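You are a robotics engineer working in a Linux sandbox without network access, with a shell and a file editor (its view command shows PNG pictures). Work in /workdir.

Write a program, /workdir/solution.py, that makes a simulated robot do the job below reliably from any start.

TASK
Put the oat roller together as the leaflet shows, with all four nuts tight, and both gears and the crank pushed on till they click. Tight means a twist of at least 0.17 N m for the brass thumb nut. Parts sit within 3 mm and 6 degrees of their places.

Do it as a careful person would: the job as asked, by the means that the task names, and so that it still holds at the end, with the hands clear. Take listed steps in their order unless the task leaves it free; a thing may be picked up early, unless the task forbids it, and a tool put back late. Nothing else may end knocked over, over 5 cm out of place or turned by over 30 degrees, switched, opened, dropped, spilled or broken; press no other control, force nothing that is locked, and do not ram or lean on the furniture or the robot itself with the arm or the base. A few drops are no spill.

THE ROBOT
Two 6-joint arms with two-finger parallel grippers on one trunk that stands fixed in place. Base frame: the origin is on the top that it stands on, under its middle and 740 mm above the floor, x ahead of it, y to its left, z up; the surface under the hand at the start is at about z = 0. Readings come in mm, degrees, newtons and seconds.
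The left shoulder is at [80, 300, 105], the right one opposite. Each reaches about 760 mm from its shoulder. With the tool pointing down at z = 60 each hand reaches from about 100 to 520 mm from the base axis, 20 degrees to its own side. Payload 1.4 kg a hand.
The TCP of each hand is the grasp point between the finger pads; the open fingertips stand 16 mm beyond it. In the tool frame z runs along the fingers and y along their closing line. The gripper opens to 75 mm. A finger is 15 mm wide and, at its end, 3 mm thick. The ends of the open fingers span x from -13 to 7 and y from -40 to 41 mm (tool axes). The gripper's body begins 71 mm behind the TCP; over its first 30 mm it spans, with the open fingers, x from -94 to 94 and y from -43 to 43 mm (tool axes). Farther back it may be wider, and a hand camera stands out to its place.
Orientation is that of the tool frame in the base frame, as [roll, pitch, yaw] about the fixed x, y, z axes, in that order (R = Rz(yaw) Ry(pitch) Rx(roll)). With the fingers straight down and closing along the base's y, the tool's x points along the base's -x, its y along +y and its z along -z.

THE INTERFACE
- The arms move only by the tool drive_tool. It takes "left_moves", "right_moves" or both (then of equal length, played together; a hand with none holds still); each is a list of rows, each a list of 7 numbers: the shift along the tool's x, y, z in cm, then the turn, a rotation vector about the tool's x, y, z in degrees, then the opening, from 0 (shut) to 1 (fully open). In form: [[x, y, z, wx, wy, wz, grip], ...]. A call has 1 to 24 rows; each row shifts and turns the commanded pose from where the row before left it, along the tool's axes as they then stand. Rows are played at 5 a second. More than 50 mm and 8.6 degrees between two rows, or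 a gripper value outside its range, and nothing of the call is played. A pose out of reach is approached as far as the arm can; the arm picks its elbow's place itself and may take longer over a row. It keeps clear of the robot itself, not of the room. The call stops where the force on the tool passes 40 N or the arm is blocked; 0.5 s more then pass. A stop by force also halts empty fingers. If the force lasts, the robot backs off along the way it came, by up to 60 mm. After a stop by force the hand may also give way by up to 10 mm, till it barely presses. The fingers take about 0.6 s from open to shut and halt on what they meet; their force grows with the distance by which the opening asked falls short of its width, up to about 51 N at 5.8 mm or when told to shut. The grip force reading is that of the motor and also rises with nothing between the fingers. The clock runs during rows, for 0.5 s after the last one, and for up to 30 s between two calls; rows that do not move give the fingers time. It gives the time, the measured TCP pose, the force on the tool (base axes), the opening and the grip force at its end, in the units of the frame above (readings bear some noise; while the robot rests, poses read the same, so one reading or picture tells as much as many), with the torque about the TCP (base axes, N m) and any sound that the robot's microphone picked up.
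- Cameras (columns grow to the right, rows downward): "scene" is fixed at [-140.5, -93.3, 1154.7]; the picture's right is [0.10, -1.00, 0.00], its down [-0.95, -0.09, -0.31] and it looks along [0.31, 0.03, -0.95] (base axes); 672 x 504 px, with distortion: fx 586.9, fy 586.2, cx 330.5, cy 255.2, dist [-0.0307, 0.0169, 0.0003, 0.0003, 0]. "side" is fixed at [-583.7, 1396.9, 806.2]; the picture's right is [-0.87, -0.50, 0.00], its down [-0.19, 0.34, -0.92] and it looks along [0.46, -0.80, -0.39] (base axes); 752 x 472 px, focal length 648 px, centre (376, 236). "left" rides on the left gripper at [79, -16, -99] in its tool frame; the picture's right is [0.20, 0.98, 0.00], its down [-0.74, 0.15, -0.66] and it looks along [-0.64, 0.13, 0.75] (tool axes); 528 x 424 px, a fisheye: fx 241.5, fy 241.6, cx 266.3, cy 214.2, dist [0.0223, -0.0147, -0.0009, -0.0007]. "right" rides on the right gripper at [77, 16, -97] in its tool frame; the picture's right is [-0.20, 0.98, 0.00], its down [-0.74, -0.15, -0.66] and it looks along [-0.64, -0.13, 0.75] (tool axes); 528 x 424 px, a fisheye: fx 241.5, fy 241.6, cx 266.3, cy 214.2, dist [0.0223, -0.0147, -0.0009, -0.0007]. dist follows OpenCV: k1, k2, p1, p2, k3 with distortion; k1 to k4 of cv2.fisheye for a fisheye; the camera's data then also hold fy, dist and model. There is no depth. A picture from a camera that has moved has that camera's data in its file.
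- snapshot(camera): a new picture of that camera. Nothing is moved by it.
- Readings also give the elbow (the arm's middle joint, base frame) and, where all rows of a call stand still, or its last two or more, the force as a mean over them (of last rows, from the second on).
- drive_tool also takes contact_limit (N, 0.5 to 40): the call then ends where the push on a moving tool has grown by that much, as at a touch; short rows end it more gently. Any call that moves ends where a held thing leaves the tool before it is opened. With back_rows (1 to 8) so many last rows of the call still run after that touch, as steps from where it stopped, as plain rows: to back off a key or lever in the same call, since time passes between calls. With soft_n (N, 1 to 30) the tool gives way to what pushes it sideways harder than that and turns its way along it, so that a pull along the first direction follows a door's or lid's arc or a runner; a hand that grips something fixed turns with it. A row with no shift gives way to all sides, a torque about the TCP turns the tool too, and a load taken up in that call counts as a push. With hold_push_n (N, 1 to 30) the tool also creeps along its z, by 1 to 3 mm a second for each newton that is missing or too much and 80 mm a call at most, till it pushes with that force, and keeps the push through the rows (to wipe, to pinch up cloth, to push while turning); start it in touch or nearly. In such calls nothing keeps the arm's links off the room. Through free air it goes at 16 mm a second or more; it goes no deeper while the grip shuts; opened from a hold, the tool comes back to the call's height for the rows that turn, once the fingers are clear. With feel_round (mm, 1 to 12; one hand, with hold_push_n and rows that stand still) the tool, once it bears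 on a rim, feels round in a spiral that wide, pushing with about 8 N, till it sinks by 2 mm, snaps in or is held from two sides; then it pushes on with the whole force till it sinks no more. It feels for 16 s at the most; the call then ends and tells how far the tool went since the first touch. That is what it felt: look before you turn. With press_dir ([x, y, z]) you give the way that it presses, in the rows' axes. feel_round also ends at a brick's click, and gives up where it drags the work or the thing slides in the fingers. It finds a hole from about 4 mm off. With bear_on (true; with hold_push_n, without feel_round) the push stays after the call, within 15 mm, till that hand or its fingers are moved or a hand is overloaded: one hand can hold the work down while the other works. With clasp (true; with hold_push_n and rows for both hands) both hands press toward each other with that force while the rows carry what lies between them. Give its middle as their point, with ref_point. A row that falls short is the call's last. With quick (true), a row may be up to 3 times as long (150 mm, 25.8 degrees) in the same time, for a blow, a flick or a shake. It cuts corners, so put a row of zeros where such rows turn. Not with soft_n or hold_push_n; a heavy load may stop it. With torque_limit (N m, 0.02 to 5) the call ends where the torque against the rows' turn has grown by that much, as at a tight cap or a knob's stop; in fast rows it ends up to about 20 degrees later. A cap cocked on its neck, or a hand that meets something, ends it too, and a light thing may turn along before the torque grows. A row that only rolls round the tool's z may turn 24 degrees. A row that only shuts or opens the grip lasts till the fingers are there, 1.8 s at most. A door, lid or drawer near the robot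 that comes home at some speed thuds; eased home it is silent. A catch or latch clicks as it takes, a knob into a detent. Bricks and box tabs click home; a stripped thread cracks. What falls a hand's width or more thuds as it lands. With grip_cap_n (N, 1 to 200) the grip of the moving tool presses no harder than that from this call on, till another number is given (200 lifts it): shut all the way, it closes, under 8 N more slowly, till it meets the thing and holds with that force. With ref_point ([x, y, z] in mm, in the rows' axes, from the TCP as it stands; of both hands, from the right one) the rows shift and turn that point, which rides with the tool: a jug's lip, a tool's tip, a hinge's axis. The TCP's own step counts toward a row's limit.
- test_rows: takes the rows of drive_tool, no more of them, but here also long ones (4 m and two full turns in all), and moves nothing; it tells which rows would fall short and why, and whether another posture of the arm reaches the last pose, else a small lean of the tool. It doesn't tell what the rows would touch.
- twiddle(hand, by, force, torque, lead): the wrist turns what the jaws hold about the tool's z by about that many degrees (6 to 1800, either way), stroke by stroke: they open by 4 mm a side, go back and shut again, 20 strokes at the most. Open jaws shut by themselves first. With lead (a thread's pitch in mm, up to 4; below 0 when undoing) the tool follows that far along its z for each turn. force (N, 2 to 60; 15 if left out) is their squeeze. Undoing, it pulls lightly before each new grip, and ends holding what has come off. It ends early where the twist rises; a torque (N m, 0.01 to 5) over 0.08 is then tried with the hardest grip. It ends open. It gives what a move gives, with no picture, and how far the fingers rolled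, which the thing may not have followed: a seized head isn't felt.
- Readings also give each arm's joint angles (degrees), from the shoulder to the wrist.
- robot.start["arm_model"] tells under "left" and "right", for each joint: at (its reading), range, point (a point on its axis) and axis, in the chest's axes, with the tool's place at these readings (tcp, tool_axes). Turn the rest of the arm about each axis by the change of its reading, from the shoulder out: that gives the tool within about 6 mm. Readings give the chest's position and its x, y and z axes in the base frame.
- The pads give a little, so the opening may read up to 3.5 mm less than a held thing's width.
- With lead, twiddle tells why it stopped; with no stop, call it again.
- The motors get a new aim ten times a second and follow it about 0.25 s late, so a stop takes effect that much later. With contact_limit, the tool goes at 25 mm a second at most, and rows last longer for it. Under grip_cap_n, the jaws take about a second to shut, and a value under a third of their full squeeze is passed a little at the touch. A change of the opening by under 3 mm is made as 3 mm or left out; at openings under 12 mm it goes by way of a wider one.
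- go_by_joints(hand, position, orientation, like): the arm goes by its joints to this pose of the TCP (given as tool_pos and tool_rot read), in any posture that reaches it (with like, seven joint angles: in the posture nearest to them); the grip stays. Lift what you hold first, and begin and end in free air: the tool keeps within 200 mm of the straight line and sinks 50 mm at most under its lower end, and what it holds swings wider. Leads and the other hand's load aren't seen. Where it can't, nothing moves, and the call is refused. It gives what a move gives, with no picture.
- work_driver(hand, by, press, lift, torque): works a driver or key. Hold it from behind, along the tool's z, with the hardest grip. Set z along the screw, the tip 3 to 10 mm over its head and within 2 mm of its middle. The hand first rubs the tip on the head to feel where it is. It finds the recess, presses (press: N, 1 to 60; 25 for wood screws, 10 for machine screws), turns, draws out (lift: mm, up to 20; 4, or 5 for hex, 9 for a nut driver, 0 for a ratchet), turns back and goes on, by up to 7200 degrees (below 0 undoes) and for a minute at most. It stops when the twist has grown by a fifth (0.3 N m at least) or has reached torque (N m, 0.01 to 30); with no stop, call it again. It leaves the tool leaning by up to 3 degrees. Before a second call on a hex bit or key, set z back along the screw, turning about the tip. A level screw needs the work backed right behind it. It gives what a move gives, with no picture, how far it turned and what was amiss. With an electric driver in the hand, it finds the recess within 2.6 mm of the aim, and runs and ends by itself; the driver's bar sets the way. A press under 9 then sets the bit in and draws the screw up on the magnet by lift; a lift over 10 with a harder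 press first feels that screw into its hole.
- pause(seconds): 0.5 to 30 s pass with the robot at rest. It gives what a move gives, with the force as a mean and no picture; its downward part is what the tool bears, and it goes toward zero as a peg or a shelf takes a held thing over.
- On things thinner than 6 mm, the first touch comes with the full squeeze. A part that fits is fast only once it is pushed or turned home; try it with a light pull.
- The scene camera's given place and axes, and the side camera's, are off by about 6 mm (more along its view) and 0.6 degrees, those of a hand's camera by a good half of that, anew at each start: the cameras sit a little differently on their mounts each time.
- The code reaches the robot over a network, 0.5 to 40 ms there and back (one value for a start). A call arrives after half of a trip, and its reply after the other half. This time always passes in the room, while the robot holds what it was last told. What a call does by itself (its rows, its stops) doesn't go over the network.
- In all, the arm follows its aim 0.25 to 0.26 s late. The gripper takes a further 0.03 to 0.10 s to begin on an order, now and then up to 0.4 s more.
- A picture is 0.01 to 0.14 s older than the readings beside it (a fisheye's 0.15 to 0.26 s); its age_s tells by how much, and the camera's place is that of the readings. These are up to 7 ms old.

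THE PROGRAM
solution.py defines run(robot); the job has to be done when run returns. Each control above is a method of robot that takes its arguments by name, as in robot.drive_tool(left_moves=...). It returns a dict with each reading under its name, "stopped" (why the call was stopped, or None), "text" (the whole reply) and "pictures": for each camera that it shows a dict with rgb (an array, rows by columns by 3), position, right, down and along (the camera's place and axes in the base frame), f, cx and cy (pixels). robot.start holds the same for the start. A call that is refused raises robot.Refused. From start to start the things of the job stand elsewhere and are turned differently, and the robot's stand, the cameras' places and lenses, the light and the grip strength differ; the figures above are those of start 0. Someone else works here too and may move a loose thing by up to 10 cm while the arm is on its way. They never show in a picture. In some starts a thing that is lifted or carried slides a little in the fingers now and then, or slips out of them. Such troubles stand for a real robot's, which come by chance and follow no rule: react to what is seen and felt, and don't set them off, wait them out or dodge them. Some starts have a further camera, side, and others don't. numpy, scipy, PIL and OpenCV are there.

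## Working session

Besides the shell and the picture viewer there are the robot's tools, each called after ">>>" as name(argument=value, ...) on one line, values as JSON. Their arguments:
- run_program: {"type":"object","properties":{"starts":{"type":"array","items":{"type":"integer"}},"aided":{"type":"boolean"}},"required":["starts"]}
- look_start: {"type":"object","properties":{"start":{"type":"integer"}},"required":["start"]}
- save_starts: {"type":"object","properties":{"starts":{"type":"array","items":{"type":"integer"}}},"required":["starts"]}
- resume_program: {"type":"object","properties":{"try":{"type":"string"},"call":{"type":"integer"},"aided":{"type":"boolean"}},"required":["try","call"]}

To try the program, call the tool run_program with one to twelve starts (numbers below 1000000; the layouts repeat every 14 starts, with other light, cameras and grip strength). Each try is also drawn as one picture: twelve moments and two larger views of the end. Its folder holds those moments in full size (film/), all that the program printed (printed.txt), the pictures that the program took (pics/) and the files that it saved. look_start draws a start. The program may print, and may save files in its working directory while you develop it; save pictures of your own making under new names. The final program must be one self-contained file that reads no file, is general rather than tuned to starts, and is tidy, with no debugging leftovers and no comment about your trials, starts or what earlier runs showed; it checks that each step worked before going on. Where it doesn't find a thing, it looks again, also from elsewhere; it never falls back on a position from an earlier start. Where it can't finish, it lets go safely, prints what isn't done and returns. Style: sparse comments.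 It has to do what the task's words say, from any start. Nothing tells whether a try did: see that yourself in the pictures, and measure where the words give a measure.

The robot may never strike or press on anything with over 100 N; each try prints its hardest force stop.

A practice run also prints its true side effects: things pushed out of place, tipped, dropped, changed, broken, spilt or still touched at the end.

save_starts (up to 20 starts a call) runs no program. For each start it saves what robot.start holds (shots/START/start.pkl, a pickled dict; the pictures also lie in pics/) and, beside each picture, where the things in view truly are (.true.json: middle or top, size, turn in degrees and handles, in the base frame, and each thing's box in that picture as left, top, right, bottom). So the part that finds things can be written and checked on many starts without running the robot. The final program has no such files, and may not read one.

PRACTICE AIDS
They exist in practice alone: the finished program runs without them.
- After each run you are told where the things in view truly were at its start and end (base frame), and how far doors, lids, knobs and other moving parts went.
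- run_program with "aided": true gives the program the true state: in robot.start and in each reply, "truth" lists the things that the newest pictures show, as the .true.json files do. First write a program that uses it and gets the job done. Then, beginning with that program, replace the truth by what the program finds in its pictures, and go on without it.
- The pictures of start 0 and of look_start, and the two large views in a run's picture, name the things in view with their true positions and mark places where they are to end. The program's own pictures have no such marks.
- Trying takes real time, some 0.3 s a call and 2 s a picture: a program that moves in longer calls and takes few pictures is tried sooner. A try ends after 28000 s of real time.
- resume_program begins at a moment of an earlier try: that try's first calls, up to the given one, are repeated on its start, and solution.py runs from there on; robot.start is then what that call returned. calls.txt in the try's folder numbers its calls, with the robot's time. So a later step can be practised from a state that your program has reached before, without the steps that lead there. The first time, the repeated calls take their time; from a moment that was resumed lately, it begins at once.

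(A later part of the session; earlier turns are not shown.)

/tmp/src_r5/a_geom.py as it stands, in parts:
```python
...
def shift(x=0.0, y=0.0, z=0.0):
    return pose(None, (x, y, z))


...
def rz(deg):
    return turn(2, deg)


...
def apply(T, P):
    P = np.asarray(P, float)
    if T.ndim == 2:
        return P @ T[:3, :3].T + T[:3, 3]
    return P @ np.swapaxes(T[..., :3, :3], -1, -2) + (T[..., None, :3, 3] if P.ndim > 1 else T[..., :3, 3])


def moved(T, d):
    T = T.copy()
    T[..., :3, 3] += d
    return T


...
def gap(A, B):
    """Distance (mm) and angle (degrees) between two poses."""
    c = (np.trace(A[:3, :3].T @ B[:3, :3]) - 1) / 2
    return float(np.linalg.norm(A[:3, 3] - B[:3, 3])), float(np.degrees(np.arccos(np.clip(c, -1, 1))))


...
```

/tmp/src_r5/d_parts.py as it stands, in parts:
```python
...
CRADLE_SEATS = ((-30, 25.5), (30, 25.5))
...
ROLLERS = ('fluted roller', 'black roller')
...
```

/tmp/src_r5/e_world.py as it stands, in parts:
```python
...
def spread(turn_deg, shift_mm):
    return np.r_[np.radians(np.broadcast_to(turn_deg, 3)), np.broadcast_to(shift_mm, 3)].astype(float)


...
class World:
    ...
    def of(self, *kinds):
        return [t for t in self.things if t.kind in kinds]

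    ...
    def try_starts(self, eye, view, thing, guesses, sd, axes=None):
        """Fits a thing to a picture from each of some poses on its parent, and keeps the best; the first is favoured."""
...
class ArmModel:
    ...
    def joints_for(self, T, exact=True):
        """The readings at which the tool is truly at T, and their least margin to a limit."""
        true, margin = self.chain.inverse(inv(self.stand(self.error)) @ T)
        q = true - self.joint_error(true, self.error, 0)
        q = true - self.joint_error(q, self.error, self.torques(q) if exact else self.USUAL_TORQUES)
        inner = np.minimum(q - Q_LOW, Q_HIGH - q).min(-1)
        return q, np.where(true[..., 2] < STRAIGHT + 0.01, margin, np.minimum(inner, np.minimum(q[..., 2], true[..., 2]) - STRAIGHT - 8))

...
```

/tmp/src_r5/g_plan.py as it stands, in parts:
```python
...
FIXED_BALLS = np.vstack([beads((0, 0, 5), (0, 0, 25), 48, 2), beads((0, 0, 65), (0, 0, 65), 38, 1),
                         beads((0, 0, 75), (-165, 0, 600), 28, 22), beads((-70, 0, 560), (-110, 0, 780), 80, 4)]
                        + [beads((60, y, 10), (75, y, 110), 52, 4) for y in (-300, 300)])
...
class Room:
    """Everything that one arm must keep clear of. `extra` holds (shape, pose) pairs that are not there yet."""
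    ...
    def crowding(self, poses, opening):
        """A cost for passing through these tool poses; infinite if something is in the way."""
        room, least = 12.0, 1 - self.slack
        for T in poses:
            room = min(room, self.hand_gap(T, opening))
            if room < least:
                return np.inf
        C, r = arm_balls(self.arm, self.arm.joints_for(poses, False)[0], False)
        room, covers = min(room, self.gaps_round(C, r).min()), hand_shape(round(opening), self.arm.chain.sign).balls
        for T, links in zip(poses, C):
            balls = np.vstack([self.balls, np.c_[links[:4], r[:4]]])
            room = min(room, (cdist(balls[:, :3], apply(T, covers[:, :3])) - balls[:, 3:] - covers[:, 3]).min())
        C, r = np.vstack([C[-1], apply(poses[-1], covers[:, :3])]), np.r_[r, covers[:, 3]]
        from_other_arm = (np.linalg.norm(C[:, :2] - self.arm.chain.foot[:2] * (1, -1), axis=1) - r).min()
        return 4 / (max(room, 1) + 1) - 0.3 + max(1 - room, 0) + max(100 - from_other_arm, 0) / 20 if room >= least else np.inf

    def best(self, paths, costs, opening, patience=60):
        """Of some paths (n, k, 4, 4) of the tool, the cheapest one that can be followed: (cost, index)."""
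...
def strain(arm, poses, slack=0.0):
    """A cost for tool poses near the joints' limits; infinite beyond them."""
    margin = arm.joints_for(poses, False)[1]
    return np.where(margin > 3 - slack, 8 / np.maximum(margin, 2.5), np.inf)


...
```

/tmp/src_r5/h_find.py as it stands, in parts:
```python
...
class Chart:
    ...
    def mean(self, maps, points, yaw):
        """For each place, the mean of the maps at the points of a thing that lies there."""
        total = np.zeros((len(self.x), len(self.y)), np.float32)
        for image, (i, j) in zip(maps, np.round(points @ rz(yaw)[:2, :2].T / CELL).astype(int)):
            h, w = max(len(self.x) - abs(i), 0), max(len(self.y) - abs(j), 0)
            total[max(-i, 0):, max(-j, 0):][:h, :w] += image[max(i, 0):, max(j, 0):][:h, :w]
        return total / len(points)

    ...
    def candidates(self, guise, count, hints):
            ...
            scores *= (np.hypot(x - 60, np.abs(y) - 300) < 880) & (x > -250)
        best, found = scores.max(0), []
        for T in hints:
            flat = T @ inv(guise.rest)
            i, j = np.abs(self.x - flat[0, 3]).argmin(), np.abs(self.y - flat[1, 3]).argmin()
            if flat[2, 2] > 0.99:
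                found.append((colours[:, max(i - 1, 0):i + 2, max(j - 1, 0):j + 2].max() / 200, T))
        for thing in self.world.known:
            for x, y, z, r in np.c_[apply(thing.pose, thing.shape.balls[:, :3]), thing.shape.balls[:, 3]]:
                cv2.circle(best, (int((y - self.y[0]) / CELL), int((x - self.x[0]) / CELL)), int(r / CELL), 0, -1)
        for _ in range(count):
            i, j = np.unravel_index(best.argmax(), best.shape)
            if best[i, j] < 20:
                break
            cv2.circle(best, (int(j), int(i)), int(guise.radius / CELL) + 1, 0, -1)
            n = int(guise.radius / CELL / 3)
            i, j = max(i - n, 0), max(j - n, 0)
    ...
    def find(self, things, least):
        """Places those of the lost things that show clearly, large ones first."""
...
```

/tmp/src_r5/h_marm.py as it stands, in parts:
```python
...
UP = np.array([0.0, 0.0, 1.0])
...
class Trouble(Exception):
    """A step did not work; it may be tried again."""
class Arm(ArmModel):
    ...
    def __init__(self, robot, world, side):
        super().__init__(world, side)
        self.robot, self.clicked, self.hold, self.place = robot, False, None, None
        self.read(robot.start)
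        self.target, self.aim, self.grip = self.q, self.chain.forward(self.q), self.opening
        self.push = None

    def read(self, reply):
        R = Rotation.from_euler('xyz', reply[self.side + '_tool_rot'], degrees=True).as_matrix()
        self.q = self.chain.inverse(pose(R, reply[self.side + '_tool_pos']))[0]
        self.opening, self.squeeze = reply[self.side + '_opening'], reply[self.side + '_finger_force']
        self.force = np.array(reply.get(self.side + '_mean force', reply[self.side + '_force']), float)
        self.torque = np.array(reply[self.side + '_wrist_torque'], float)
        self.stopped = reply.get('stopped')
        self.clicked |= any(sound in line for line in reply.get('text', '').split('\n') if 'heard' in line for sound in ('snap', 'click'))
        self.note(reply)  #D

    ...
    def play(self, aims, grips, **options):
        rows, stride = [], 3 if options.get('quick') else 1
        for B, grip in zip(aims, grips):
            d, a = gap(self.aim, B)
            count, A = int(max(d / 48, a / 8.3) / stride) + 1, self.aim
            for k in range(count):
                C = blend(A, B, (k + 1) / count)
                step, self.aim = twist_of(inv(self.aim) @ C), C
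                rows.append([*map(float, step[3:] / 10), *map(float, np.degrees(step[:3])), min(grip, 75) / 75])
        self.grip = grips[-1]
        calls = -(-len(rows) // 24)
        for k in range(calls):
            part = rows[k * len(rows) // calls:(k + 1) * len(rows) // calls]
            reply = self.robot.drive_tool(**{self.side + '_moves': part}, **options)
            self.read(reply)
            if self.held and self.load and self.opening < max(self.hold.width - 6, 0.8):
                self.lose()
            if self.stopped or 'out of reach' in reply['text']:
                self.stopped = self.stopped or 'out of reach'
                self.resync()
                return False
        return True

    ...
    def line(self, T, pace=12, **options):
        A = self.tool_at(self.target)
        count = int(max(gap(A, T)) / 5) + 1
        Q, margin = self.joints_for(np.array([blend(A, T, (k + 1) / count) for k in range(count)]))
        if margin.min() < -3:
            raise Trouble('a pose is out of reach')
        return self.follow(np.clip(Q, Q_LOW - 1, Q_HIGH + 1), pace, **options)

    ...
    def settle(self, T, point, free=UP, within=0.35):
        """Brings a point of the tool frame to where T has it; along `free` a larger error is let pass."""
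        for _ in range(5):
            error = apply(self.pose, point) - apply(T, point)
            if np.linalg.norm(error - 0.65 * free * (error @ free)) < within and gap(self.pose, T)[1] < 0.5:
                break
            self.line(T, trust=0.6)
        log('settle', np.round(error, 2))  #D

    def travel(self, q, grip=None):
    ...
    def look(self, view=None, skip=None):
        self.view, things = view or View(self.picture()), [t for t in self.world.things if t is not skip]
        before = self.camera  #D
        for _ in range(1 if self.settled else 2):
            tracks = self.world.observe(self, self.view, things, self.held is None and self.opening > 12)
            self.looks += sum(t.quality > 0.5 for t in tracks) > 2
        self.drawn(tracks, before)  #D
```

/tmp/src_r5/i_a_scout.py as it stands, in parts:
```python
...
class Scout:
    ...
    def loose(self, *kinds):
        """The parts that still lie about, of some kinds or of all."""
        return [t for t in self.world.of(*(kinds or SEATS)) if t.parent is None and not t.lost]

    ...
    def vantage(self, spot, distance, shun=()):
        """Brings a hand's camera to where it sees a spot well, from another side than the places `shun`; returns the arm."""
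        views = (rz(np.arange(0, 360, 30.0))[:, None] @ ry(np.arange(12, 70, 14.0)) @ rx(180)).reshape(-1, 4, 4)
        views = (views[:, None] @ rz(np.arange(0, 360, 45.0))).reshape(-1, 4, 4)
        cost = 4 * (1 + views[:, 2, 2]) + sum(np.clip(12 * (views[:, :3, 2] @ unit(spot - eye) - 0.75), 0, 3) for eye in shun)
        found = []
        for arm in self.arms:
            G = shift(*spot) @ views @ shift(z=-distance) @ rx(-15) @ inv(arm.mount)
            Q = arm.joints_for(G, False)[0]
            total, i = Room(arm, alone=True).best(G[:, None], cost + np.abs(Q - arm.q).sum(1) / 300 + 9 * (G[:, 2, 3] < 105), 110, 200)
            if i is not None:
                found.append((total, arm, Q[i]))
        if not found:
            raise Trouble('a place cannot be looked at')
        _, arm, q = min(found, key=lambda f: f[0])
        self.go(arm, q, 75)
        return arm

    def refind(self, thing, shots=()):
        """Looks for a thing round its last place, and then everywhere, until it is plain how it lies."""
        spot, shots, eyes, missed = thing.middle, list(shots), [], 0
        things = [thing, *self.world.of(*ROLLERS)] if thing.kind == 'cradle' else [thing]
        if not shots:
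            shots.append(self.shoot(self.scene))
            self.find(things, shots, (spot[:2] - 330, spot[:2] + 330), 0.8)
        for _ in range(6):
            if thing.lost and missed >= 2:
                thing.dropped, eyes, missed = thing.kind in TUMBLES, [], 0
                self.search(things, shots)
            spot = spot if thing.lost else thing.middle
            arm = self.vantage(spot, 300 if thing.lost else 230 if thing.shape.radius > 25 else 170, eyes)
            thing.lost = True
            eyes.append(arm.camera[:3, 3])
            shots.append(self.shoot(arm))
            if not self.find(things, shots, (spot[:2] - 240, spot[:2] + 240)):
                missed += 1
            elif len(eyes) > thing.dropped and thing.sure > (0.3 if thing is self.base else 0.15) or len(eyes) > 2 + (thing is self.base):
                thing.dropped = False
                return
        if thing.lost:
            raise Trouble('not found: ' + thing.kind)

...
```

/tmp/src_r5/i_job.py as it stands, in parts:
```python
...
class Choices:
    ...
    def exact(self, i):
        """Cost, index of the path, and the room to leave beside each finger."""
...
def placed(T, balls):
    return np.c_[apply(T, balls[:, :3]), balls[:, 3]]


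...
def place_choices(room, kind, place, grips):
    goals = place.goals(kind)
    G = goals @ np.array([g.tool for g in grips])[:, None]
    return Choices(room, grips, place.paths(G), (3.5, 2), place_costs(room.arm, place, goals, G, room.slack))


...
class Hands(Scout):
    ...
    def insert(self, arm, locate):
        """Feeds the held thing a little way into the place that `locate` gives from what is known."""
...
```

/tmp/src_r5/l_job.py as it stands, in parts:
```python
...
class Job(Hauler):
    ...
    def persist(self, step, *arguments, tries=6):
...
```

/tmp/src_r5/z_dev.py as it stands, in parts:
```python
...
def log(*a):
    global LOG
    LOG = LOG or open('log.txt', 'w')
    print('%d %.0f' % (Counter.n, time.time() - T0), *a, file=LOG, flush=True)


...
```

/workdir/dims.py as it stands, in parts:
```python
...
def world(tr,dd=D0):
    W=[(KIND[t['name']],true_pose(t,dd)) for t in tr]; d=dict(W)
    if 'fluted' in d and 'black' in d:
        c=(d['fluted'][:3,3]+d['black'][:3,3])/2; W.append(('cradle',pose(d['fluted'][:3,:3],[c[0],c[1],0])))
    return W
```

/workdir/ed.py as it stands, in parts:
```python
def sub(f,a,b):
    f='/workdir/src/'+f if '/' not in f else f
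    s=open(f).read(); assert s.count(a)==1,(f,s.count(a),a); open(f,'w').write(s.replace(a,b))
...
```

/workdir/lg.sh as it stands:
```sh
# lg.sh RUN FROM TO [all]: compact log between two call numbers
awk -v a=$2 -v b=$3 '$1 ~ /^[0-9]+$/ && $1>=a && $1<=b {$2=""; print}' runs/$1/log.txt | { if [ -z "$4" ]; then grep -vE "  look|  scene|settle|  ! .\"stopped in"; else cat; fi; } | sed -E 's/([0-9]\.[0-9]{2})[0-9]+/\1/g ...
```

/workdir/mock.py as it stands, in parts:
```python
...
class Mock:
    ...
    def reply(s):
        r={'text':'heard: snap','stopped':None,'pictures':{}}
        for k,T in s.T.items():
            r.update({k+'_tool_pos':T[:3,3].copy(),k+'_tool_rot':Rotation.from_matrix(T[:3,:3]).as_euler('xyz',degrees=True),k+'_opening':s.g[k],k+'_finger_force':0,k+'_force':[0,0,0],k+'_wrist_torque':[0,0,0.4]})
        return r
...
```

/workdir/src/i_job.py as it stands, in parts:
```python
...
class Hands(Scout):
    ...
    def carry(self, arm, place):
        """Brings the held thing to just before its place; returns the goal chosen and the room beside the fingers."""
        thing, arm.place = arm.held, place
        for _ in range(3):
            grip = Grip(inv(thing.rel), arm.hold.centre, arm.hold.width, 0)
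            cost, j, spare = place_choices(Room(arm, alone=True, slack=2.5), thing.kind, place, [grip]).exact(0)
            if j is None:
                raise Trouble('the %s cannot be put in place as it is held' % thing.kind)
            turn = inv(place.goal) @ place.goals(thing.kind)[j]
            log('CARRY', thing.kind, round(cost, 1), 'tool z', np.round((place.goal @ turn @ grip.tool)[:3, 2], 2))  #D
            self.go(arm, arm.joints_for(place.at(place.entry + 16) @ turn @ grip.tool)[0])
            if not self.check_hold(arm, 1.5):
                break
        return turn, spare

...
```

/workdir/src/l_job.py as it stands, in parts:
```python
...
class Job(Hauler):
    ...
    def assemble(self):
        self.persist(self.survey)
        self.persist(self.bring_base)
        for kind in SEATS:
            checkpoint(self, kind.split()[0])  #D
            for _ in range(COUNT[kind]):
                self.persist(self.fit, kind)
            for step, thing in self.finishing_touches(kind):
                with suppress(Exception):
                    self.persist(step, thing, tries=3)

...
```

```bash
cd /workdir; cat src/e_world.py
```

```text
# ---------------------------------------------------------------- what is known: one Kalman filter for arms, cameras and things

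def spread(turn_deg, shift_mm):
    return np.r_[np.radians(np.broadcast_to(turn_deg, 3)), np.broadcast_to(shift_mm, 3)].astype(float)


class Thing:
    """A rigid thing; rel is its pose on its parent (a hand, another thing, or the table if None)."""

    def __init__(self, world, kind):
        self.kind, self.shape = kind, shape_of(kind)
        self.at = world.add(np.ones(6))
        self.rel, self.parent = np.eye(4), None
        self.lost, self.dropped, self.match, self.shown, self.sure = True, False, None, 1.0, 1.0
        self.stood, self.seat, self.turned, self.clicked, self.done = None, None, 0.0, False, False

    @property
    def pose(self):
        return self.rel if self.parent is None else self.parent.pose @ self.rel

    @property
    def middle(self):
        return apply(self.pose, self.shape.middle)

    @property
    def outline(self):
        return apply(self.pose, self.shape.hull)

    @property
    def on_table(self):
        return self.outline[:, 2].min() < 6

    @property
    def turn_shows(self):
        return self.kind not in ROUND or abs(self.pose[2, 2]) < 0.9

    def jacobian(self, size):
        J = np.zeros((6, size)) if self.parent is None else adjoint(inv(self.rel)) @ self.parent.jacobian(size)
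        J[:, self.at] += np.eye(6)
        return J

    def save(self):
        return self.rel

    def correct(self, saved, dx):
        self.rel = nudge(saved, dx[self.at])


class Track:
    """The edges of one shape that a picture should show."""

    def __init__(self, view, shape, Z, blockers, thing=None):
        self.view, self.thing, self.shape = view, thing, shape
        eye = inv(Z)[:3, 3]
        P = self.shape.edges(eye)
        Pc = apply(Z, P)
        shown = np.flatnonzero(view.inside(Pc, view.lens.project(Pc)))
        for shape, B, swell in [(self.shape, Z, -0.25)] + blockers:
            if len(shown):
                I = inv(B)
                shown = shown[~shape.hides(I[:3, 3], apply(I, Pc[shown]), swell)]
        self.shown = shown
        self.slop = np.zeros(6)
        if len(shown):
            self.lay(Z)

    def lay(self, Z):
        self.Z = Z
        self.P = self.shape.edges(inv(Z)[:3, 3])[self.shown]
        self.uv, self.n, g, length = self.view.trace(apply(Z, self.P), self.shape.along[self.shown] @ Z[:3, :3].T)
        g = g @ Z[:3, :3]
        self.J = np.c_[np.cross(self.P, g), g]
        self.share = np.minimum(length * self.shape.step / 3, 1)

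    def measure(self, Z, reach):
        self.lay(Z)
        self.offset, self.strength = self.view.peaks(self.uv, self.n, reach)

    def normal_equations(self, change, blur):
        offset, w = associate(self.offset, self.strength, self.J @ change, blur)
        self.hit = w * (np.abs(offset - self.J @ change) < 1.0)
        w = w * self.share / (0.3 + 0.4 * blur * blur)
        return self.J.T @ (self.J * w[:, None]), self.J.T @ (w * offset)

    def model_error(self):
        """How far the pose that fits the edges best may be from the true one; toothed rims tell little of their distance."""
        A, sight = adjoint(shift(*self.shape.middle)), np.r_[0, 0, 0, self.shape.middle - inv(self.Z)[:3, 3]]
        kind = getattr(self.thing, 'kind', None)
        sight *= 0.2 if kind in GEARS else 0.03 * (kind == 'nut')
        return A @ np.diag(spread(0.12, 0.15) ** 2) @ A.T + np.outer(sight, sight)

    @property
    def quality(self):
        return float(np.minimum(self.hit * 1.6, 1) @ self.share / self.share.sum())

    def slide(self, limit, rng):
        """A sample of the edge points: pixels, doubled normal angles, and how the pixels move with the pose."""
        i = rng.permutation(len(self.P))[:limit]
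        J = np.stack([self.view.lens.project(apply(nudge(self.Z, e), self.P[i])) - self.uv[i] for e in np.eye(6) * 1e-3], -1)
        n = self.n[i]
        return self.uv[i], np.c_[n[:, 0] ** 2 - n[:, 1] ** 2, 2 * n[:, 0] * n[:, 1]] * self.share[i, None], J * 1e3


class FingerTrack(Track):
    """The outline of the dark fingers against whatever lies behind them."""

    def __init__(self, view, hand, Z):
        self.view, self.thing, self.shape = view, hand, finger_shape(round(hand.opening, 1))
        self.shown, self.slop = np.arange(len(self.shape.point)), np.zeros(6)
        self.lay(Z)
        eye, d = inv(Z)[:3, 3], unit(self.J[:, 3:])
        a, b = (self.shape.hides(eye, eye + (self.P + k * d - eye) * 3, 0) for k in (0.7, -0.7))
        self.shown = np.flatnonzero((a != b) & (self.uv[:, 1] < 270))
        self.outward = np.where(a, -1, 1)[self.shown, None, None]
        self.lay(Z)

    def measure(self, Z, reach):
        super().measure(Z, reach)
        n, grey = self.n[:, None], self.view.soft.mean(2)
        inner, outer = (lookup(grey, self.uv[:, None] + self.offset[..., None] * n + k * self.outward * n) for k in (-2, 2))
        self.strength = self.strength * (outer > 1.3 * inner)


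def root(S):
    values, vectors = np.linalg.eigh(S)
    return vectors * np.sqrt(np.maximum(values, 0))


def search(parts, rng, count=3000, starts=5):
    """Of unit-normal draws g, the one that best lays edge pixels uv + J g on the edges seen: (score, g)."""
    def score(G, blur):
        total = sum(np.einsum('mni,ni->m', lookup(view.field(blur), uv + (G @ J.reshape(-1, size).T).reshape(len(G), -1, 2)), angle)
                    for view, uv, angle, J in parts)
        return total / weight - 0.003 * np.sum(G * G, 1)

    J = np.concatenate([p[3] for p in parts])
    size, weight = J.shape[2], sum(np.abs(p[2]).sum() for p in parts)
    metric = np.einsum('nij,nik->jk', J, J) / len(J)
    G = rng.normal(size=(count, size)) * 1.3
    G = G[np.argsort(-score(G, 2.5))[:200]]
    found = []
    while len(G) and len(found) < starts:
        g = G[0]
        G = G[np.einsum('mj,jk,mk->m', G - g, metric, G - g) > 9]
        for pixels, blur in ((2.0, 2.5), (1.2, 1.2), (0.8, 1.2), (0.5, 1.2)):
            tries = g + rng.normal(size=(25 * size, size)) @ root(inv(metric / pixels ** 2 + 4 * np.eye(size))).T
            tries[0] = g
            scores = score(tries, blur)
            g = tries[scores.argmax()]
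        found.append((scores.max(), g))
    return max(found, key=lambda f: f[0])


class World:
    def __init__(self):
        self.P = np.zeros((0, 0))
        self.hands, self.eyes = [], []
        self.things = [Thing(self, kind) for kind, count in COUNT.items() for _ in range(count)]
        self.rng = np.random.default_rng(1)

    def add(self, sd):
        start = len(self.P)
        self.P = block_diag(self.P, np.diag(np.square(sd)))
        return slice(start, len(self.P))

    def of(self, *kinds):
        return [t for t in self.things if t.kind in kinds]

    @property
    def known(self):
        return [t for t in self.things if not t.lost]

    def put(self, thing, rel, parent, sd, axes=None):
        """Sets a thing's pose anew; sd is along the axes of the pose `axes` (given in the thing's frame)."""
        thing.rel, thing.parent, thing.lost = rel, parent, False
        self.P[thing.at, :] = self.P[:, thing.at] = 0
        self.loosen(thing, sd, axes)

    def loosen(self, thing, sd, axes=None):
        A = np.eye(6) if axes is None else adjoint(axes)
        self.P[thing.at, thing.at] += A @ np.diag(np.square(sd)) @ A.T

    def hand_over(self, thing, parent):
        """Lets a thing ride on another parent from now on."""
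        J, T = thing.jacobian(len(self.P)), thing.pose
        thing.parent, thing.rel = parent, T if parent is None else inv(parent.pose) @ T
        if parent is not None:
            J = J - adjoint(inv(thing.rel)) @ parent.jacobian(len(self.P))
        self.P[thing.at, :] = J @ self.P
        self.P[:, thing.at] = self.P @ J.T

    def tie(self, thing, eye):
        """Takes in that a thing on the table was placed from one picture, and so shares that camera's error."""
        A, ray = np.zeros((6, 6)), apply(inv(eye.camera), thing.middle)
        for k, error in enumerate(np.eye(6) * 1e-4):
            C = nudge(eye.camera, error)
            way = C[:3, :3] @ ray
            spot = C[:3, 3] + way * (thing.middle[2] - C[2, 3]) / way[2]
            T = shift(*spot) @ rz(yaw_of(C @ inv(eye.camera))) @ shift(*-thing.middle) @ thing.pose
            A[:, k] = twist_of(inv(thing.pose) @ T) * 1e4
        self.P[thing.at, :] += A @ self.P[eye.at, :]
        self.P[:, thing.at] += self.P[:, eye.at] @ A.T

    def keep(self):
        return [(x, x.save()) for x in self.things + self.eyes]

    def pin(self, thing, rel, sd, axes=None):
        """Takes in that a thing must be at rel on its parent, to within sd."""
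        A = np.eye(6) if axes is None else adjoint(axes)
        S = self.P[thing.at, thing.at] + A @ np.diag(np.square(sd)) @ A.T
        gain = self.P[:, thing.at] @ inv(S)
        self.correct(self.keep(), gain @ twist_of(inv(thing.rel) @ rel))
        self.P -= gain @ S @ gain.T

    def put_on_table(self, thing, T, mm, deg):
        deg = 0.01 if thing.kind in ROUND and abs(T[2, 2]) > 0.9 else deg
        self.put(thing, T, None, spread((0.05, 0.05, deg), (mm, mm, 0.08)), pose(T[:3, :3].T, thing.shape.middle))

    def blockers(self, eye, skip):
        I = inv(eye.camera)
        out = [(t.shape, I @ t.pose, 0.6) for t in self.known if t is not skip]
        return out + [(hand_shape(round(h.opening)), I @ h.pose, 0.5 if h is eye else 12) for h in self.hands]

    def tracks(self, view, eye, things):
        I = inv(eye.camera)
        out = []
        for t in things:
            if not t.lost and t.kind != 'leaflet' and np.linalg.norm(apply(I, t.middle)) < eye.sight:
                track = Track(view, t.shape, I @ t.pose, self.blockers(eye, t), t)
                if len(track.shown) > 10 and track.share.sum() > 8:
                    out.append(track)
        return out

    def linearise(self, eye, tracks):
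        size, I = len(self.P), inv(eye.camera)
        Jc = eye.camera_jacobian(size)
        Zs = [I @ t.thing.pose for t in tracks]
        return Zs, np.vstack([t.thing.jacobian(size) - adjoint(inv(Z)) @ Jc for t, Z in zip(tracks, Zs)])

    def solve(self, eye, tracks, state, schedule):
        """Iterated update; state holds the saved estimate and the correction so far."""
        saved, dx = state
        R = block_diag(*[t.model_error() for t in tracks])
        for reach, blur in schedule:
            Zs, A = self.linearise(eye, tracks)
            S = A @ self.P @ A.T + R
            for t, Z in zip(tracks, Zs):
                t.measure(nudge(Z, t.slop), reach)
            y = y0 = A @ dx + np.concatenate([t.slop for t in tracks])
            for _ in range(3):
                H, b = zip(*[t.normal_equations(d, blur) for t, d in zip(tracks, (y - y0).reshape(-1, 6))])
                H = block_diag(*H)
                gain = inv(np.eye(len(S)) + H @ S)
                u = gain @ (np.concatenate(b) + H @ y0)
                y = S @ u
            dx[:] = self.P @ A.T @ u
            for t, slop in zip(tracks, (R @ u).reshape(-1, 6)):
                t.slop = slop
            self.correct(saved, dx)
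        B = self.P @ A.T
        return B @ gain @ H @ B.T

    def correct(self, saved, dx):
        for item, value in saved:
            item.correct(value, dx)

    def seek(self, view, eye, tracks, state, P):
        """A coarse search over what the covariance P leaves open; True if that was more than a pixel or two."""
        A = self.linearise(eye, tracks)[1]
        parts = [t.slide(max(25, 300 // len(tracks)), self.rng) for t in tracks]
        L = root(P)
        J = np.concatenate([p[2] @ a for p, a in zip(parts, np.split(A @ L, len(tracks)))])
        _, sizes, ways = np.linalg.svd(J.reshape(-1, len(L)) / np.sqrt(len(J)), full_matrices=False)
        if sizes[0] < 1.3:
            return False
        ways = ways[:6].T
        _, g = search([(view, np.vstack([p[0] for p in parts]), np.vstack([p[1] for p in parts]), J @ ways)], self.rng)
        state[1][:] += L @ ways @ g
        self.correct(*state)
        return True

    def observe(self, eye, view, things=None, fingers=False):
        """Updates everything from one picture; each thing's match says how well it showed (None: not in view)."""
        things = self.things if things is None else things
        state = self.keep(), np.zeros(len(self.P))
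        own = np.zeros(len(self.P), bool)
        for t in self.things:
            own[t.at] = True
        for t in things:
            t.match = None
        tracks = self.tracks(view, eye, things)
        fixed = [t for t in tracks if t.thing.parent is not eye]
        if fixed:
            P = self.P - self.P[:, own] @ np.linalg.solve(self.P[np.ix_(own, own)] + 1e-10 * np.eye(own.sum()), self.P[own])
            if self.seek(view, eye, fixed, state, P if eye.settled else self.P):
                tracks = self.tracks(view, eye, things)
        sought = False
        for t in tracks:
            at, P = t.thing.at, np.zeros_like(self.P)
            P[at, at] = self.P[at, at]
            if eye.settled or t.thing.parent is eye:
                sought |= self.seek(view, eye, [t], state, P)
        if sought:
            tracks = self.tracks(view, eye, things)
        extra = [FingerTrack(view, eye, inv(eye.camera) @ eye.pose)] if fingers else []
        if not tracks + extra:
            return []
        wide = [(12, 6), (9, 4), (7, 3)] if not eye.settled else []
        self.solve(eye, tracks + extra, state, wide + [(5, 2), (4, 1.3), (3, 0.9)])
        for t in tracks:
            t.thing.match = t.quality
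        good = [t for t in tracks if t.quality > 0.38] + [t for t in extra if t.quality > 0.5]
        if good:
            self.P -= self.solve(eye, good, state, [(3, 0.9), (3, 0.7)])
            self.P = (self.P + self.P.T) / 2
        else:
            self.correct(state[0], 0 * state[1])
        return tracks + extra

    def try_starts(self, eye, view, thing, guesses, sd, axes=None):
        """Fits a thing to a picture from each of some poses on its parent, and keeps the best; the first is favoured."""
        trials = []
        for rel in guesses:
            saved, P = self.keep(), self.P.copy()
            self.put(thing, rel, thing.parent, sd, axes)
            self.observe(eye, view, [thing])
            trials.append(((thing.match or 0) + 0.03 * (not trials), thing.match, self.keep(), self.P))
            self.P = P
            self.correct(saved, np.zeros(len(P)))
        _, thing.match, saved, self.P = max(trials, key=lambda trial: trial[0])
        self.correct(saved, np.zeros(len(self.P)))
        log('starts', np.round([t[0] for t in trials], 2))  #D

    def widen(self, eye, view, thing, spreads, axes, enough=0.62):
        """Where a thing showed poorly, seeks it farther and farther off in the same picture."""
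        for sd in spreads:
            match, middle, saved, P = thing.match, thing.middle, self.keep(), self.P.copy()
            if match is None or match > min(enough, 0.47 if thing.kind in GEARS else 1):
                break
            self.loosen(thing, sd, axes)
            self.observe(eye, view, [thing])
            jump = np.linalg.norm(thing.middle - middle) * (thing.parent is eye)
            if (thing.match or 0) < max(match + 0.06 + min(0.01 * jump, 0.14), 0.47):
                thing.match, self.P = match, P
                self.correct(saved, np.zeros(len(P)))


class FixedEye:
    sight, q = 3000.0, None

    def __init__(self, world, pic):
        self.camera, self.settled = camera_pose(pic), False
        self.at = world.add(spread(0.6, (5, 5, 12)))
        world.eyes.append(self)

    def camera_at(self, q):
        return self.camera

    def camera_jacobian(self, size):
        J = np.zeros((6, size))
        J[:, self.at] = np.eye(6)
        return J

    def save(self):
        return self.camera

    def correct(self, saved, dx):
        self.camera = nudge(saved, dx[self.at])


class ArmModel:
    """Where an arm truly is for given readings: the errors of its mount, its joints and its camera."""
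    CAMERA, STAND, ZERO, SAG, GAIN, PLAY = (slice(6 * i, 6 * i + 6) for i in range(6))
    PLAY_SD = np.array([0.05, 0.05, 0.05, 0.1, 0.1, 0.1])
    MID, USUAL_TORQUES = np.array([0, 10, 100, 60, 90, 0]), np.array([0, 6, 5, 0.3, 0, 0])
    MASSES = ((1, (0, 0, 132), 12), (2, (-50, 0, 120), 10), (3, (-40, 0, 50), 4.5), (4, (0, 0, 30), 4), (5, (14, 0, 71), 6))

    def __init__(self, world, side):
        self.world, self.side, self.chain = world, side, Chain(side)
        self.mount = camera_mount(self.chain.sign)
        self.error = np.zeros(36)
        self.at = world.add(np.r_[spread(0.3, (2, 2, 5)), spread((0.8, 0.8, 0.01), (8, 8, 4)), 1, 1, 1, 3, 3, 3,
                                  0, 0.08, 0.08, 0.5, 0.7, 0.7, np.full(6, 0.3), self.PLAY_SD])
        self.q = self.seen_at = self.MID
        self.opening, self.load, self.looks = 75.0, 0.0, 0
        world.hands.append(self)
        world.eyes.append(self)

    @property
    def settled(self):
        return self.looks > 1

    def torques(self, q):
        F = self.chain.frames(q)
        masses = [(k, apply(F[k], p), w) for k, p, w in self.MASSES + ((5, TCP_FROM_WRIST, self.load),)]
        out = []
        for j, a in enumerate(self.chain.axes(F)):
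            m = sum(w * (p - F[j][..., :3, 3]) for k, p, w in masses if k >= j) / 1000
            out.append(m[..., 0] * a[..., 1] - m[..., 1] * a[..., 0])
        return np.stack(out, -1)

    def stand(self, e):
        foot = shift(*self.chain.foot[:2])
        return nudge(foot, e[self.STAND]) @ inv(foot)

    def joint_error(self, q, e, torques):
        return e[self.ZERO] + e[self.SAG] * torques + e[self.GAIN] * (q - self.MID) / 100 + e[self.PLAY]

    def links(self, q, exact=True):
        torques, stand = self.torques(q) if exact else self.USUAL_TORQUES, self.stand(self.error)
        return [stand @ F for F in self.chain.frames(q + self.joint_error(q, self.error, torques))]

    def tool_at(self, q):
        return self.links(q)[-1] @ shift(*TCP_FROM_WRIST)

    def joints_for(self, T, exact=True):
        """The readings at which the tool is truly at T, and their least margin to a limit."""
        true, margin = self.chain.inverse(inv(self.stand(self.error)) @ T)
        q = true - self.joint_error(true, self.error, 0)
        q = true - self.joint_error(q, self.error, self.torques(q) if exact else self.USUAL_TORQUES)
        inner = np.minimum(q - Q_LOW, Q_HIGH - q).min(-1)
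        return q, np.where(true[..., 2] < STRAIGHT + 0.01, margin, np.minimum(inner, np.minimum(q[..., 2], true[..., 2]) - STRAIGHT - 8))

    @property
    def pose(self):
        key = self.q.tobytes() + self.error.tobytes() + bytes([int(10 * self.load)])
        if self.__dict__.get('key') != key:
            self.key, self.tool, self.slopes = key, self.tool_at(self.q), None
        return self.tool

    @property
    def camera(self):
        return self.pose @ nudge(self.mount, self.error[self.CAMERA])

    def camera_at(self, q):
        return self.tool_at(q) @ nudge(self.mount, self.error[self.CAMERA])

    @property
    def sight(self):
        return max(520.0, 1.7 * self.camera[2, 3])

    def jacobian(self, size):
        I = inv(self.pose)
        if self.slopes is None:
            torques = self.torques(self.q)
            true, stand = self.q + self.joint_error(self.q, self.error, torques), self.stand(self.error)
            D = I @ stand @ self.chain.forward(true + 1e-3 * np.eye(6))
            J = np.stack([D[:, 2, 1], D[:, 0, 2], D[:, 1, 0], *D[:, :3, 3].T]) * 1e3
            foot = adjoint(I @ stand @ shift(*self.chain.foot[:2]))
            self.slopes = np.hstack([np.zeros((6, 6)), foot, J, J * torques, J * (self.q - self.MID) / 100, J])
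        out = np.zeros((6, size))
        out[:, self.at] = self.slopes
        return out

    def camera_jacobian(self, size):
        J = adjoint(inv(self.camera) @ self.pose) @ self.jacobian(size)
        J[:, self.at.start:self.at.start + 6] += np.eye(6)
        return J

    def forget_play(self, keep):
        at, P = slice(self.at.stop - 6, self.at.stop), self.world.P
        self.error[self.PLAY] *= keep
        P[at, :] *= keep
        P[:, at] *= keep
        P[at, at] += np.diag(self.PLAY_SD ** 2 * (1 - keep * keep))

    def save(self):
        return self.error.copy()

    def correct(self, saved, dx):
        self.error = saved + dx[self.at]
```

```bash
cd /workdir; sed -n 285,352p src/i_job.py; sed -n 1,12p src/j_move.py; grep -n "CRADLE_SEATS" src/*.py; grep -n "cradle" src/d_parts.py; cat mall.sh; cat e.py
```

```text
            wander = lean + 1.2 * min(k, 1) * rotvec(2.4 * k * place.out) @ side
            tool = moved(place.goal, wander) @ turn @ inv(thing.rel)
            if k:
                arm.line(place.at(min(left + 2.5, place.entry - 2), tool), 3, trust=0)
            arm.line(place.at(end - 1.5, tool), 5, trust=0, contact_limit=6 + arm.load + 1.5 * k)
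            if k % 3 == 2:
                self.check_hold(arm, 0.7)
            left = place.left(thing.pose)
            log('slide', k, 'F', arm.force, arm.torque, 'off', self.off(thing, place, turn), arm.stopped)  #D
            if left < end + within:
                return True
        return False

    def off(self, thing, place, turn):  #D
        return np.round(twist_of(inv(place.goal @ turn) @ thing.pose) * [57.3, 57.3, 57.3, 1, 1, 1], 1)  #D

    def poise(self, spots, out, leans, force, distance, opening=0, skip=(), extra=()):
        """Brings a fingertip to some distance before one of some spots on a face that looks along `out`: (arm, touching pose)."""
        found = []
        for arm, spot in product(self.arms, spots):
            G = touches(spot, out, (0.1, 0.3, 1), range(0, 360, 30), leans, opening)
            paths = np.stack([moved(G, d * out) for d in (3, distance / 2, distance)], 1)
            costs = wrench(arm, G, -force * out) + 2 * (1 + G[:, :3, 2] @ out)
            costs += sum(3 * old.cost * (G[:, :3, 2] @ old.way > 0.9) for old in self.poised if old.arm is arm)
            cost, i = Room(arm, skip, extra, True).best(paths, costs, opening, 300)
            if i is not None:
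                found.append((cost, arm, G[i]))
        if not found:
            raise Trouble('no finger gets to the place to push')
        cost, arm, G = min(found, key=lambda f: f[0])
        log('POISE', arm.side, cost, np.round(G[:3, 2], 2), np.round(out, 2))  #D
        self.tried = SimpleNamespace(arm=arm, way=G[:3, 2], cost=0.0)
        self.poised.append(self.tried)
        self.go(arm, arm.joints_for(moved(G, distance * out))[0], opening)
        return arm, G

    def press(self, thing, place, spots, forces, opening=0, lean=60, enough=np.inf):
        """Presses a thing on toward its place with the fingertips, at one of some spots (in its frame)."""
        before = thing.pose
        arm, G = self.poise(apply(before, spots), place.out, range(0, lean + 1, 12), min(forces[-1], enough, 18), 30, opening)
        arm.look()
        G, place = thing.pose @ inv(before) @ G, place.on(thing.pose @ inv(before))
        arm.line(place.at(3, G))
        T = place.at(-place.left(thing.pose), G)
        self.push(arm, T, TIP, place.out, forces, enough)
        arm.line(place.at(30, T))
        return arm

    def shove(self, thing, goal, spot, out, past=0.8):
        """Moves a light thing sideways to a goal, with a fingertip on a spot (in its frame) that looks along `out`."""
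        before, distance = self.base.pose, max((apply(thing.pose, spot) - apply(goal, spot)) @ out, 0) + 14
        arm, G = self.poise([apply(goal, spot)], out, range(15, 91, 15), 3, distance, 0, (thing,), [(thing.shape, goal)])
        arm.look()
        G = self.base.pose @ inv(before) @ G
        arm.line(moved(G, distance * out))
        arm.line(moved(G, -past * out), 2.5, trust=0, rest=3)
        arm.line(moved(G, 14 * out), 5)
        return arm

    def push(self, arm, T, point, out, forces, enough=np.inf):
        """Pushes harder and harder, till there is a click or the force felt is enough."""
        arm.clicked, idle = False, arm.force
        for force in forces:
            went = arm.line(T, 3, trust=0, push=(point, -force * out), rest=3)
            log('push', force, 'F', round((arm.force - idle) @ out, 1), arm.force, arm.torque, 'off', apply(arm.pose, point) - apply(T, point), round(gap(arm.pose, T)[1], 1), arm.clicked)  #D
            if arm.clicked or not went or (arm.force - idle) @ out > enough or (apply(T, point) - apply(arm.pose, point)) @ out > 6:
                break
        arm.line(T, 3, trust=0)


# ---------------------------------------------------------------- rearranging things on the table

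def floor_map(points, discs=()):
    """A function that tells how far places on the table are from some points, from discs (x, y, r) and from the trunk."""
    corner, free = np.array(EVERYWHERE[0]), np.ones((525, 350), np.uint8)
    cells = np.clip((points[:, :2] - corner) / 4 + 0.5, 0, (349, 524)).astype(int)
    free[cells[:, 1], cells[:, 0]] = 0
    for x, y, r in [(0, 0, 50), (-60, 0, 50), *discs]:
        cv2.circle(free, (round((x - corner[0]) / 4), round((y - corner[1]) / 4)), round(r / 4), 0, -1)
    distance = 4 * cv2.distanceTransform(free, cv2.DIST_L2, 5)
src/d_parts.py:9:CRADLE_SEATS = ((-30, 25.5), (30, 25.5))
src/d_parts.py:75:        for roller, at in zip(stock, CRADLE_SEATS):
src/h_find.py:270:        for kind, at in zip(guise.stock, CRADLE_SEATS):
src/h_find.py:313:        for shot, (kind, at) in product(self.shots, zip(guise.stock, CRADLE_SEATS)):
69:    elif kind == 'cradle':
86:COUNT = {'base': 1, 'leaflet': 1, 'lid': 1, 'hopper': 1, 'frame': 2, 'cradle': 1, 'fluted roller': 1, 'black roller': 1,
export OMP_NUM_THREADS=1 OPENBLAS_NUM_THREADS=1
S=$1; shift
echo $@ | tr ' ' '\n' | xargs -P2 -I{} sh -c "timeout 900 python3 mock.py {} $S > /tmp/mock/{}.txt 2>&1"
for i in $@; do echo "$i: hauls $(grep -c 'PICK base' /tmp/mock/$i.txt) relays $(grep -c RELAY /tmp/mock/$i.txt) draws $(grep -c DRAW /tmp/mock/$i.txt) troubles $(grep -c TROUBLE /tmp/mock/$i.txt) $(tail -1 /tmp/mock/$i.txt | cut -c1-150)"; done
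```

```bash
cd /workdir; grep -h -m3 "would meet" runs/028_start113/log.txt runs/028_start117/log.txt | cut -c1-400; W=220 sh lg.sh 028_start115 360 400 all | head -60
```

```text
763 3154    ! ["right hand out of reach, approached as far as the arm can: row 1 (row 1: the arm would meet the robot's body; short by 6.0 mm and 0.0 degrees)"]
765 3156    ! ["right hand out of reach, approached as far as the arm can: row 3 (row 3: the arm would meet the robot's body; short by 8.0 mm and 0.0 degrees)"]
766 3156    ! ["right hand out of reach, approached as far as the arm can: row 1 (row 1: the arm would meet the robot's body; short by 4.0 mm and 0.0 degrees)"]
150 595    ! ["left hand out of reach, approached as far as the arm can: row 1 (row 1: the arm would meet the robot's body; short by 3.0 mm and 0.0 degrees)"]
151 595    ! ["left hand out of reach, approached as far as the arm can: row 1 (row 1: the arm would meet the robot's body; short by 5.0 mm and 0.0 degrees)"]
152 596    ! ["left hand out of reach, approached as far as the arm can: row 1 (row 1: the arm would meet the robot's body; short by 4.0 mm and 0.0 degrees)"]
361  look left pic361 [1.1 0.4] bas77 fra73 fra73 box65 bar71 nut64
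362  STEP OK push_in ['box'] clock 700.8
362  CHECKPOINT fluted call 362
363  scene bas80 lid93 hop76 fra60 fra84 cra-- flu-- bla-- box82 cra76 bar88 bar94 whi91 bra-- nut-- nut90 nut-- nut83
363  FETCH fluted roller [3.0] [0.4, 0.5, 0.5]
363  PICK fluted roller right [ 250. -522. 26.] tool z [ 0.03 -0.01 -1. ] x [-0.98 0.2 -0.03] centre [ 0. 0. 13.5] cost 1.26 3.0 6
366  look right pic366 [0.6 0.2] hop76 cra69 flu90 bla53 cra72 whi91 F98
368  look right pic368 [0.2 0. ] hop74 cra74 flu94 bla56 cra78 whi86 F98
370  settle [ 0.21 -0.05 0.29]
371  closed 59.7 for 60 rel [ 0.1 0. -0.1 -0.2 0. -0.3]
372  ! [' the held thing left the tool; the commanded pose is now the measured one']
372  TROUBLE Trouble('the fluted roller slipped out of the fingers')
374  scene bas82 lid93 hop73 fra61 fra80 cra70 bla72 box83 cra77 bar87 bar90 whi100 bra-- nut85 nut91 nut86 nut85
374  GONE fluted roller True None [ 247. -536. -0.]
375  scene bas81 lid94 hop74 fra62 fra81 cra68 bla70 box81 cra78 bar87 bar90 whi100 bra-- nut85 nut90 nut88 nut85
375  find fluted roller --
377  look right pic377 [1.3 0.4] lid83 hop83 cra63 bla56 cra74 whi96 bra81 F98
377  find fluted roller --
379  look right pic379 [0.7 0.2] lid50 hop80 cra61 bla62 cra70 F98
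379  find fluted roller --
383  look left pic383 [0.2 0.1] bas77 hop46 fra61 fra67 cra57 box58 bar89 bar91 nut75 nut74 nut59 nut75 F95
385  look left pic385 [0.4 0.1] bas80 hop58 fra47 fra44 cra55 bla74 box63 bar83 bra82 nut78 nut77 F80
387  look left pic387 [0.5 0.1] bas77 fra40 fra71 box68 bar78 bar78 nut69 nut84 F74
390  look right pic390 [0.5 0.2] bas83 fra57 fra71 box76 bar80 bar83 nut83 nut79 F65
392  look right pic392 [0.3 0.1] bas86 fra60 fra70 box69 bar86 nut83 F89
394  look right pic394 [0.8 0. ] bas73 lid91 hop80 fra55 fra66 cra67 bla78 box74 bar94 bar81 whi88 nut85 nut74 nut72 F97
394  find fluted roller --
397  look left pic397 [0.6 0.1] bas90 lid82 hop62 fra61 fra64 cra54 bla68 box54 bar79 bra84 nut71 nut77 F66
399  look left pic399 [0.2 0.1] bas81 fra62 fra62 box70 bar78 bar88 nut62 nut71 nut85 F95
```

```bash
cd /workdir; cat > /tmp/ed1.py <<'EOF'
import sys; sys.path.insert(0,'/workdir')
from ed import *
# 1 vantage
sub('i_a_scout.py', """            total, i = Room(arm, alone=True).best(G[:, None], cost + np.abs(Q - arm.q).sum(1) / 300 + 9 * (G[:, 2, 3] < 105), 110, 200)
""", """            margins = np.stack([G, G @ shift(z=20), moved(G, -15 * UP)], 1)
            total, i = Room(arm, alone=True).best(margins, cost + np.abs(Q - arm.q).sum(1) / 300 + 9 * (G[:, 2, 3] < 105), 75, 200)
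""")
# 2 own base
sub('g_plan.py', """        for T, links in zip(poses, C):
            balls = np.vstack([self.balls, np.c_[links[:4], r[:4]]])
            room = min(room, (cdist(balls[:, :3], apply(T, covers[:, :3])) - balls[:, 3:] - covers[:, 3]).min())
        C, r = np.vstack([C[-1], apply(poses[-1], covers[:, :3])]), np.r_[r, covers[:, 3]]
        from_other_arm = (np.linalg.norm(C[:, :2] - self.arm.chain.foot[:2] * (1, -1), axis=1) - r).min()
        return 4 / (max(room, 1) + 1) - 0.3 + max(1 - room, 0) + max(100 - from_other_arm, 0) / 20 if room >= least else np.inf
""", """        from_own_foot, foot = 35.0, self.arm.chain.foot
        for T, links in zip(poses, C):
            balls = np.vstack([self.balls, np.c_[links[:4], r[:4]]])
            gaps = (cdist(balls[:, :3], apply(T, covers[:, :3])) - balls[:, 3:] - covers[:, 3]).min(1)
            room = min(room, gaps.min())
            from_own_foot = gaps[:len(FIXED_BALLS)][FIXED_BALLS[:, 1] * foot[1] > 0].min(initial=from_own_foot)
        if room < least:
            return np.inf
        C, r = np.vstack([C[-1], apply(poses[-1], covers[:, :3])]), np.r_[r, covers[:, 3]]
        from_other_foot = (np.linalg.norm(C[:, :2] - foot[:2] * (1, -1), axis=1) - r).min()
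        return 4 / (max(room, 1) + 1) - 0.3 + max(1 - room, 0) + max(100 - from_other_foot, 0) / 20 + (35 - from_own_foot) / 12
""")
sub('g_plan.py', '''    """A cost for tool poses near the joints' limits; infinite beyond them."""
    margin = arm.joints_for(poses, False)[1]
    return np.where(margin > 3 - slack, 8 / np.maximum(margin, 2.5), np.inf)
''', '''    """A cost for tool poses near the joints' limits or near postures that the arm refused; infinite beyond the limits."""
    Q, margin = arm.joints_for(poses, False)
    refusals = sum(np.abs(Q - q).max(-1) < 12 for q in arm.refused)
    return np.where(margin > 3 - slack, 8 / np.maximum(margin, 2.5) + 4 * np.minimum(refusals, 1), np.inf)
''')
sub('h_marm.py', """        self.push = None

    def read""", """        self.push, self.refused = None, []

    def read""")
sub('h_marm.py', """        self.opening, self.squeeze = reply[self.side + '_opening'], reply[self.side + '_finger_force']
""", """        self.opening = reply[self.side + '_opening']
        self.squeeze = reply[self.side + '_finger_force']  #D
""")
sub('h_marm.py', """                self.stopped = self.stopped or 'out of reach'
""", """                self.stopped = self.stopped or 'out of reach'
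                self.refused += [self.q] * ('would meet' in reply['text'])
""")
sub('h_marm.py', """        for _ in range(5):
            error = apply(self.pose, point) - apply(T, point)
            if np.linalg.norm(error - 0.65 * free * (error @ free)) < within and gap(self.pose, T)[1] < 0.5:
                break
            self.line(T, trust=0.6)
        log('settle', np.round(error, 2))  #D
""", """        def error():
            miss = apply(self.pose, point) - apply(T, point)
            return np.linalg.norm(miss - 0.65 * free * (miss @ free))

        for _ in range(5):
            if error() < within and gap(self.pose, T)[1] < 0.5 or not self.line(T, trust=0.6):
                break
        log('settle', np.round(apply(self.pose, point) - apply(T, point), 2))  #D
        if error() > 5:
            raise Trouble('the %s hand does not get to its place' % self.side)
""")
# 3 cradle
sub('i_a_scout.py', '''    def refind(self, thing, shots=()):''', '''    def in_cradle(self, roller):
        """Whether a lost roller has fallen back into the cradle; if so, it is placed there."""
        seats = [cradle.pose @ shift(0, *at) for cradle in self.world.of('cradle') for at in CRADLE_SEATS]
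        seats = [T for T in seats if all(gap(T, t.pose)[0] > 15 for t in self.loose(*ROLLERS))]
        arm = self.vantage(np.mean(seats, 0)[:3, 3], 200)
        arm.look()
        guesses = [T @ shift(x) @ rz(turn) for T in seats for turn in (0, 180) for x in (0, -6, 6)]
        self.world.try_starts(arm, arm.view, roller, guesses, spread((0.01, 0.3, 1.5), (3, 2, 0.3)))
        roller.lost = roller.dropped = (roller.match or 0) < 0.48
        return not roller.lost

    def refind(self, thing, shots=()):''')
sub('i_a_scout.py', """            self.find(things, shots, (spot[:2] - 330, spot[:2] + 330), 0.8)
        for _ in range(6):
""", """            self.find(things, shots, (spot[:2] - 330, spot[:2] + 330), 0.8)
        if thing.kind in ROLLERS and thing.lost and self.in_cradle(thing):
            return
        for _ in range(6):
""")
# 4
sub('l_job.py', "self.persist(self.fit, kind)", "self.persist(self.fit, kind, tries=10)")
# 5
sub('h_find.py', """            for x, y, z, r in np.c_[apply(thing.pose, thing.shape.balls[:, :3]), thing.shape.balls[:, 3]]:""", """            for x, y, _, r in placed(thing.pose, thing.shape.balls):""")
sub('i_job.py', """            cost, j, spare = place_choices(Room(arm, alone=True, slack=2.5), thing.kind, place, [grip]).exact(0)
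""", """            _, j, spare = place_choices(Room(arm, alone=True, slack=2.5), thing.kind, place, [grip]).exact(0)
""")
sub('i_job.py', "round(cost, 1), 'tool z'", "round(_, 1), 'tool z'")
EOF
python3 /tmp/ed1.py; sh fin.sh; grep -n "refind" src/*.py; sed -n 60,85p src/d_parts.py; cat e_body.py | head -40
```

```text
lines 3237 longest 163 unused: ['run']
undefined: set()
unused local camera_at {'q'}
unused local candidates {'layer'}
write-only attrs {'key'}
src/i_a_scout.py:75:                self.refind(thing, shots)
src/i_a_scout.py:119:    def refind(self, thing, shots=()):
src/i_a_scout.py:157:                self.refind(thing)
src/i_job.py:250:            self.refind(thing)
src/j_move.py:270:        self.refind(thing)
            add_walls(s, lo, hi, 3, 'white')
        for a in (-1, 1):
            s.box((a * 30, a * 47), (-20, 20), (0, 4.5), 'white').hole(2, 4.5, 3.6, (a * STUD_X, 0))
    elif kind == 'lid':
        s.box((-56, 56), (-48, 48), (6, 10.8), 'red').box((-49, 49), (-41, 41), (0, 6), 'red').rod(2, 15, 33, 12.5, 'red')
    elif kind == 'box':
        add_walls(s, (29, 58.4, 0), (29, 58.4, 40), 4.4, 'wood')
        s.box((-25, 25), (-55, 55), (0, 4), 'wood').rod(1, -77.5, -62.5, 9.4, 'red', (22, 0))
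        s.rod(1, -62.5, -58.4, 5.5, 'red', (22, 0))
    elif kind == 'cradle':
        s.box((-50, 50), (-48, 48), (0, 4), 'wood')
        for x in ((-44, -34), (34, 44)):
            s.box(x, (-48, 48), (4, 20.5), 'wood')
            for y in ((-48, -37.4), (-22.6, 22.6), (37.4, 48)):
                s.box(x, y, (20.5, 29.5), 'wood')
        for roller, at in zip(stock, CRADLE_SEATS):
            add_roller(s, roller, at)
    elif kind == 'leaflet':
        s.step = 12
        s.prism(1, -213, 213, [(0, 0), (263, 152), (0, 152)], 'steel')
    return s.done()


GEARS = ('white gear', 'brass gear')
ROLLERS = ('fluted roller', 'black roller')
ROUND, CLICKING = ('nut', *GEARS), (*GEARS, 'crank')


def run(robot):
    job = Job(robot)
    rng = np.random.default_rng(1)
    out = []
    for arm in job.arms:
        arm.follow([np.r_[arm.q[0], PARKED[:4], arm.q[5]], np.r_[-45, PARKED]], 42)
    for arm in job.arms[:1]:
        room = Room(arm, alone=True)
        sg = np.sign(arm.chain.foot[1])
        while len(out) < 900:
            p = np.array([rng.uniform(-90, 300), sg * rng.uniform(-180, 560), rng.uniform(5, 110)])
            if min(reach_of(arm, p) - 270, np.hypot(*p[:2]) - 200) > 0: continue
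            G = shift(*p) @ rz(rng.uniform(0, 360)) @ rx(180) @ ry(rng.uniform(-65, 30)) @ rx(rng.normal() * 8)
            q, m = arm.joints_for(G)
            if m < 3 or room.crowding(G[None], 40) == np.inf: continue
            Q = np.linspace(arm.q, q, 9)
            T = arm.chain.forward(Q); T[0] = arm.aim
            rows = []
            for A, B in zip(T, T[1:]):
                s = twist_of(inv(A) @ B)
                rows.append([*map(float, s[3:] / 10), *map(float, np.degrees(s[:3])), 0.5])
            try: r = robot.test_rows(**{arm.side + '_moves': rows})['text']
            except robot.Refused as e: r = 'REFUSED ' + str(e)
            out.append((q, r))
            if len(out) < 25: print(np.round(q), r[:300])
    pickle.dump(out, open('body.pkl', 'wb'))
```

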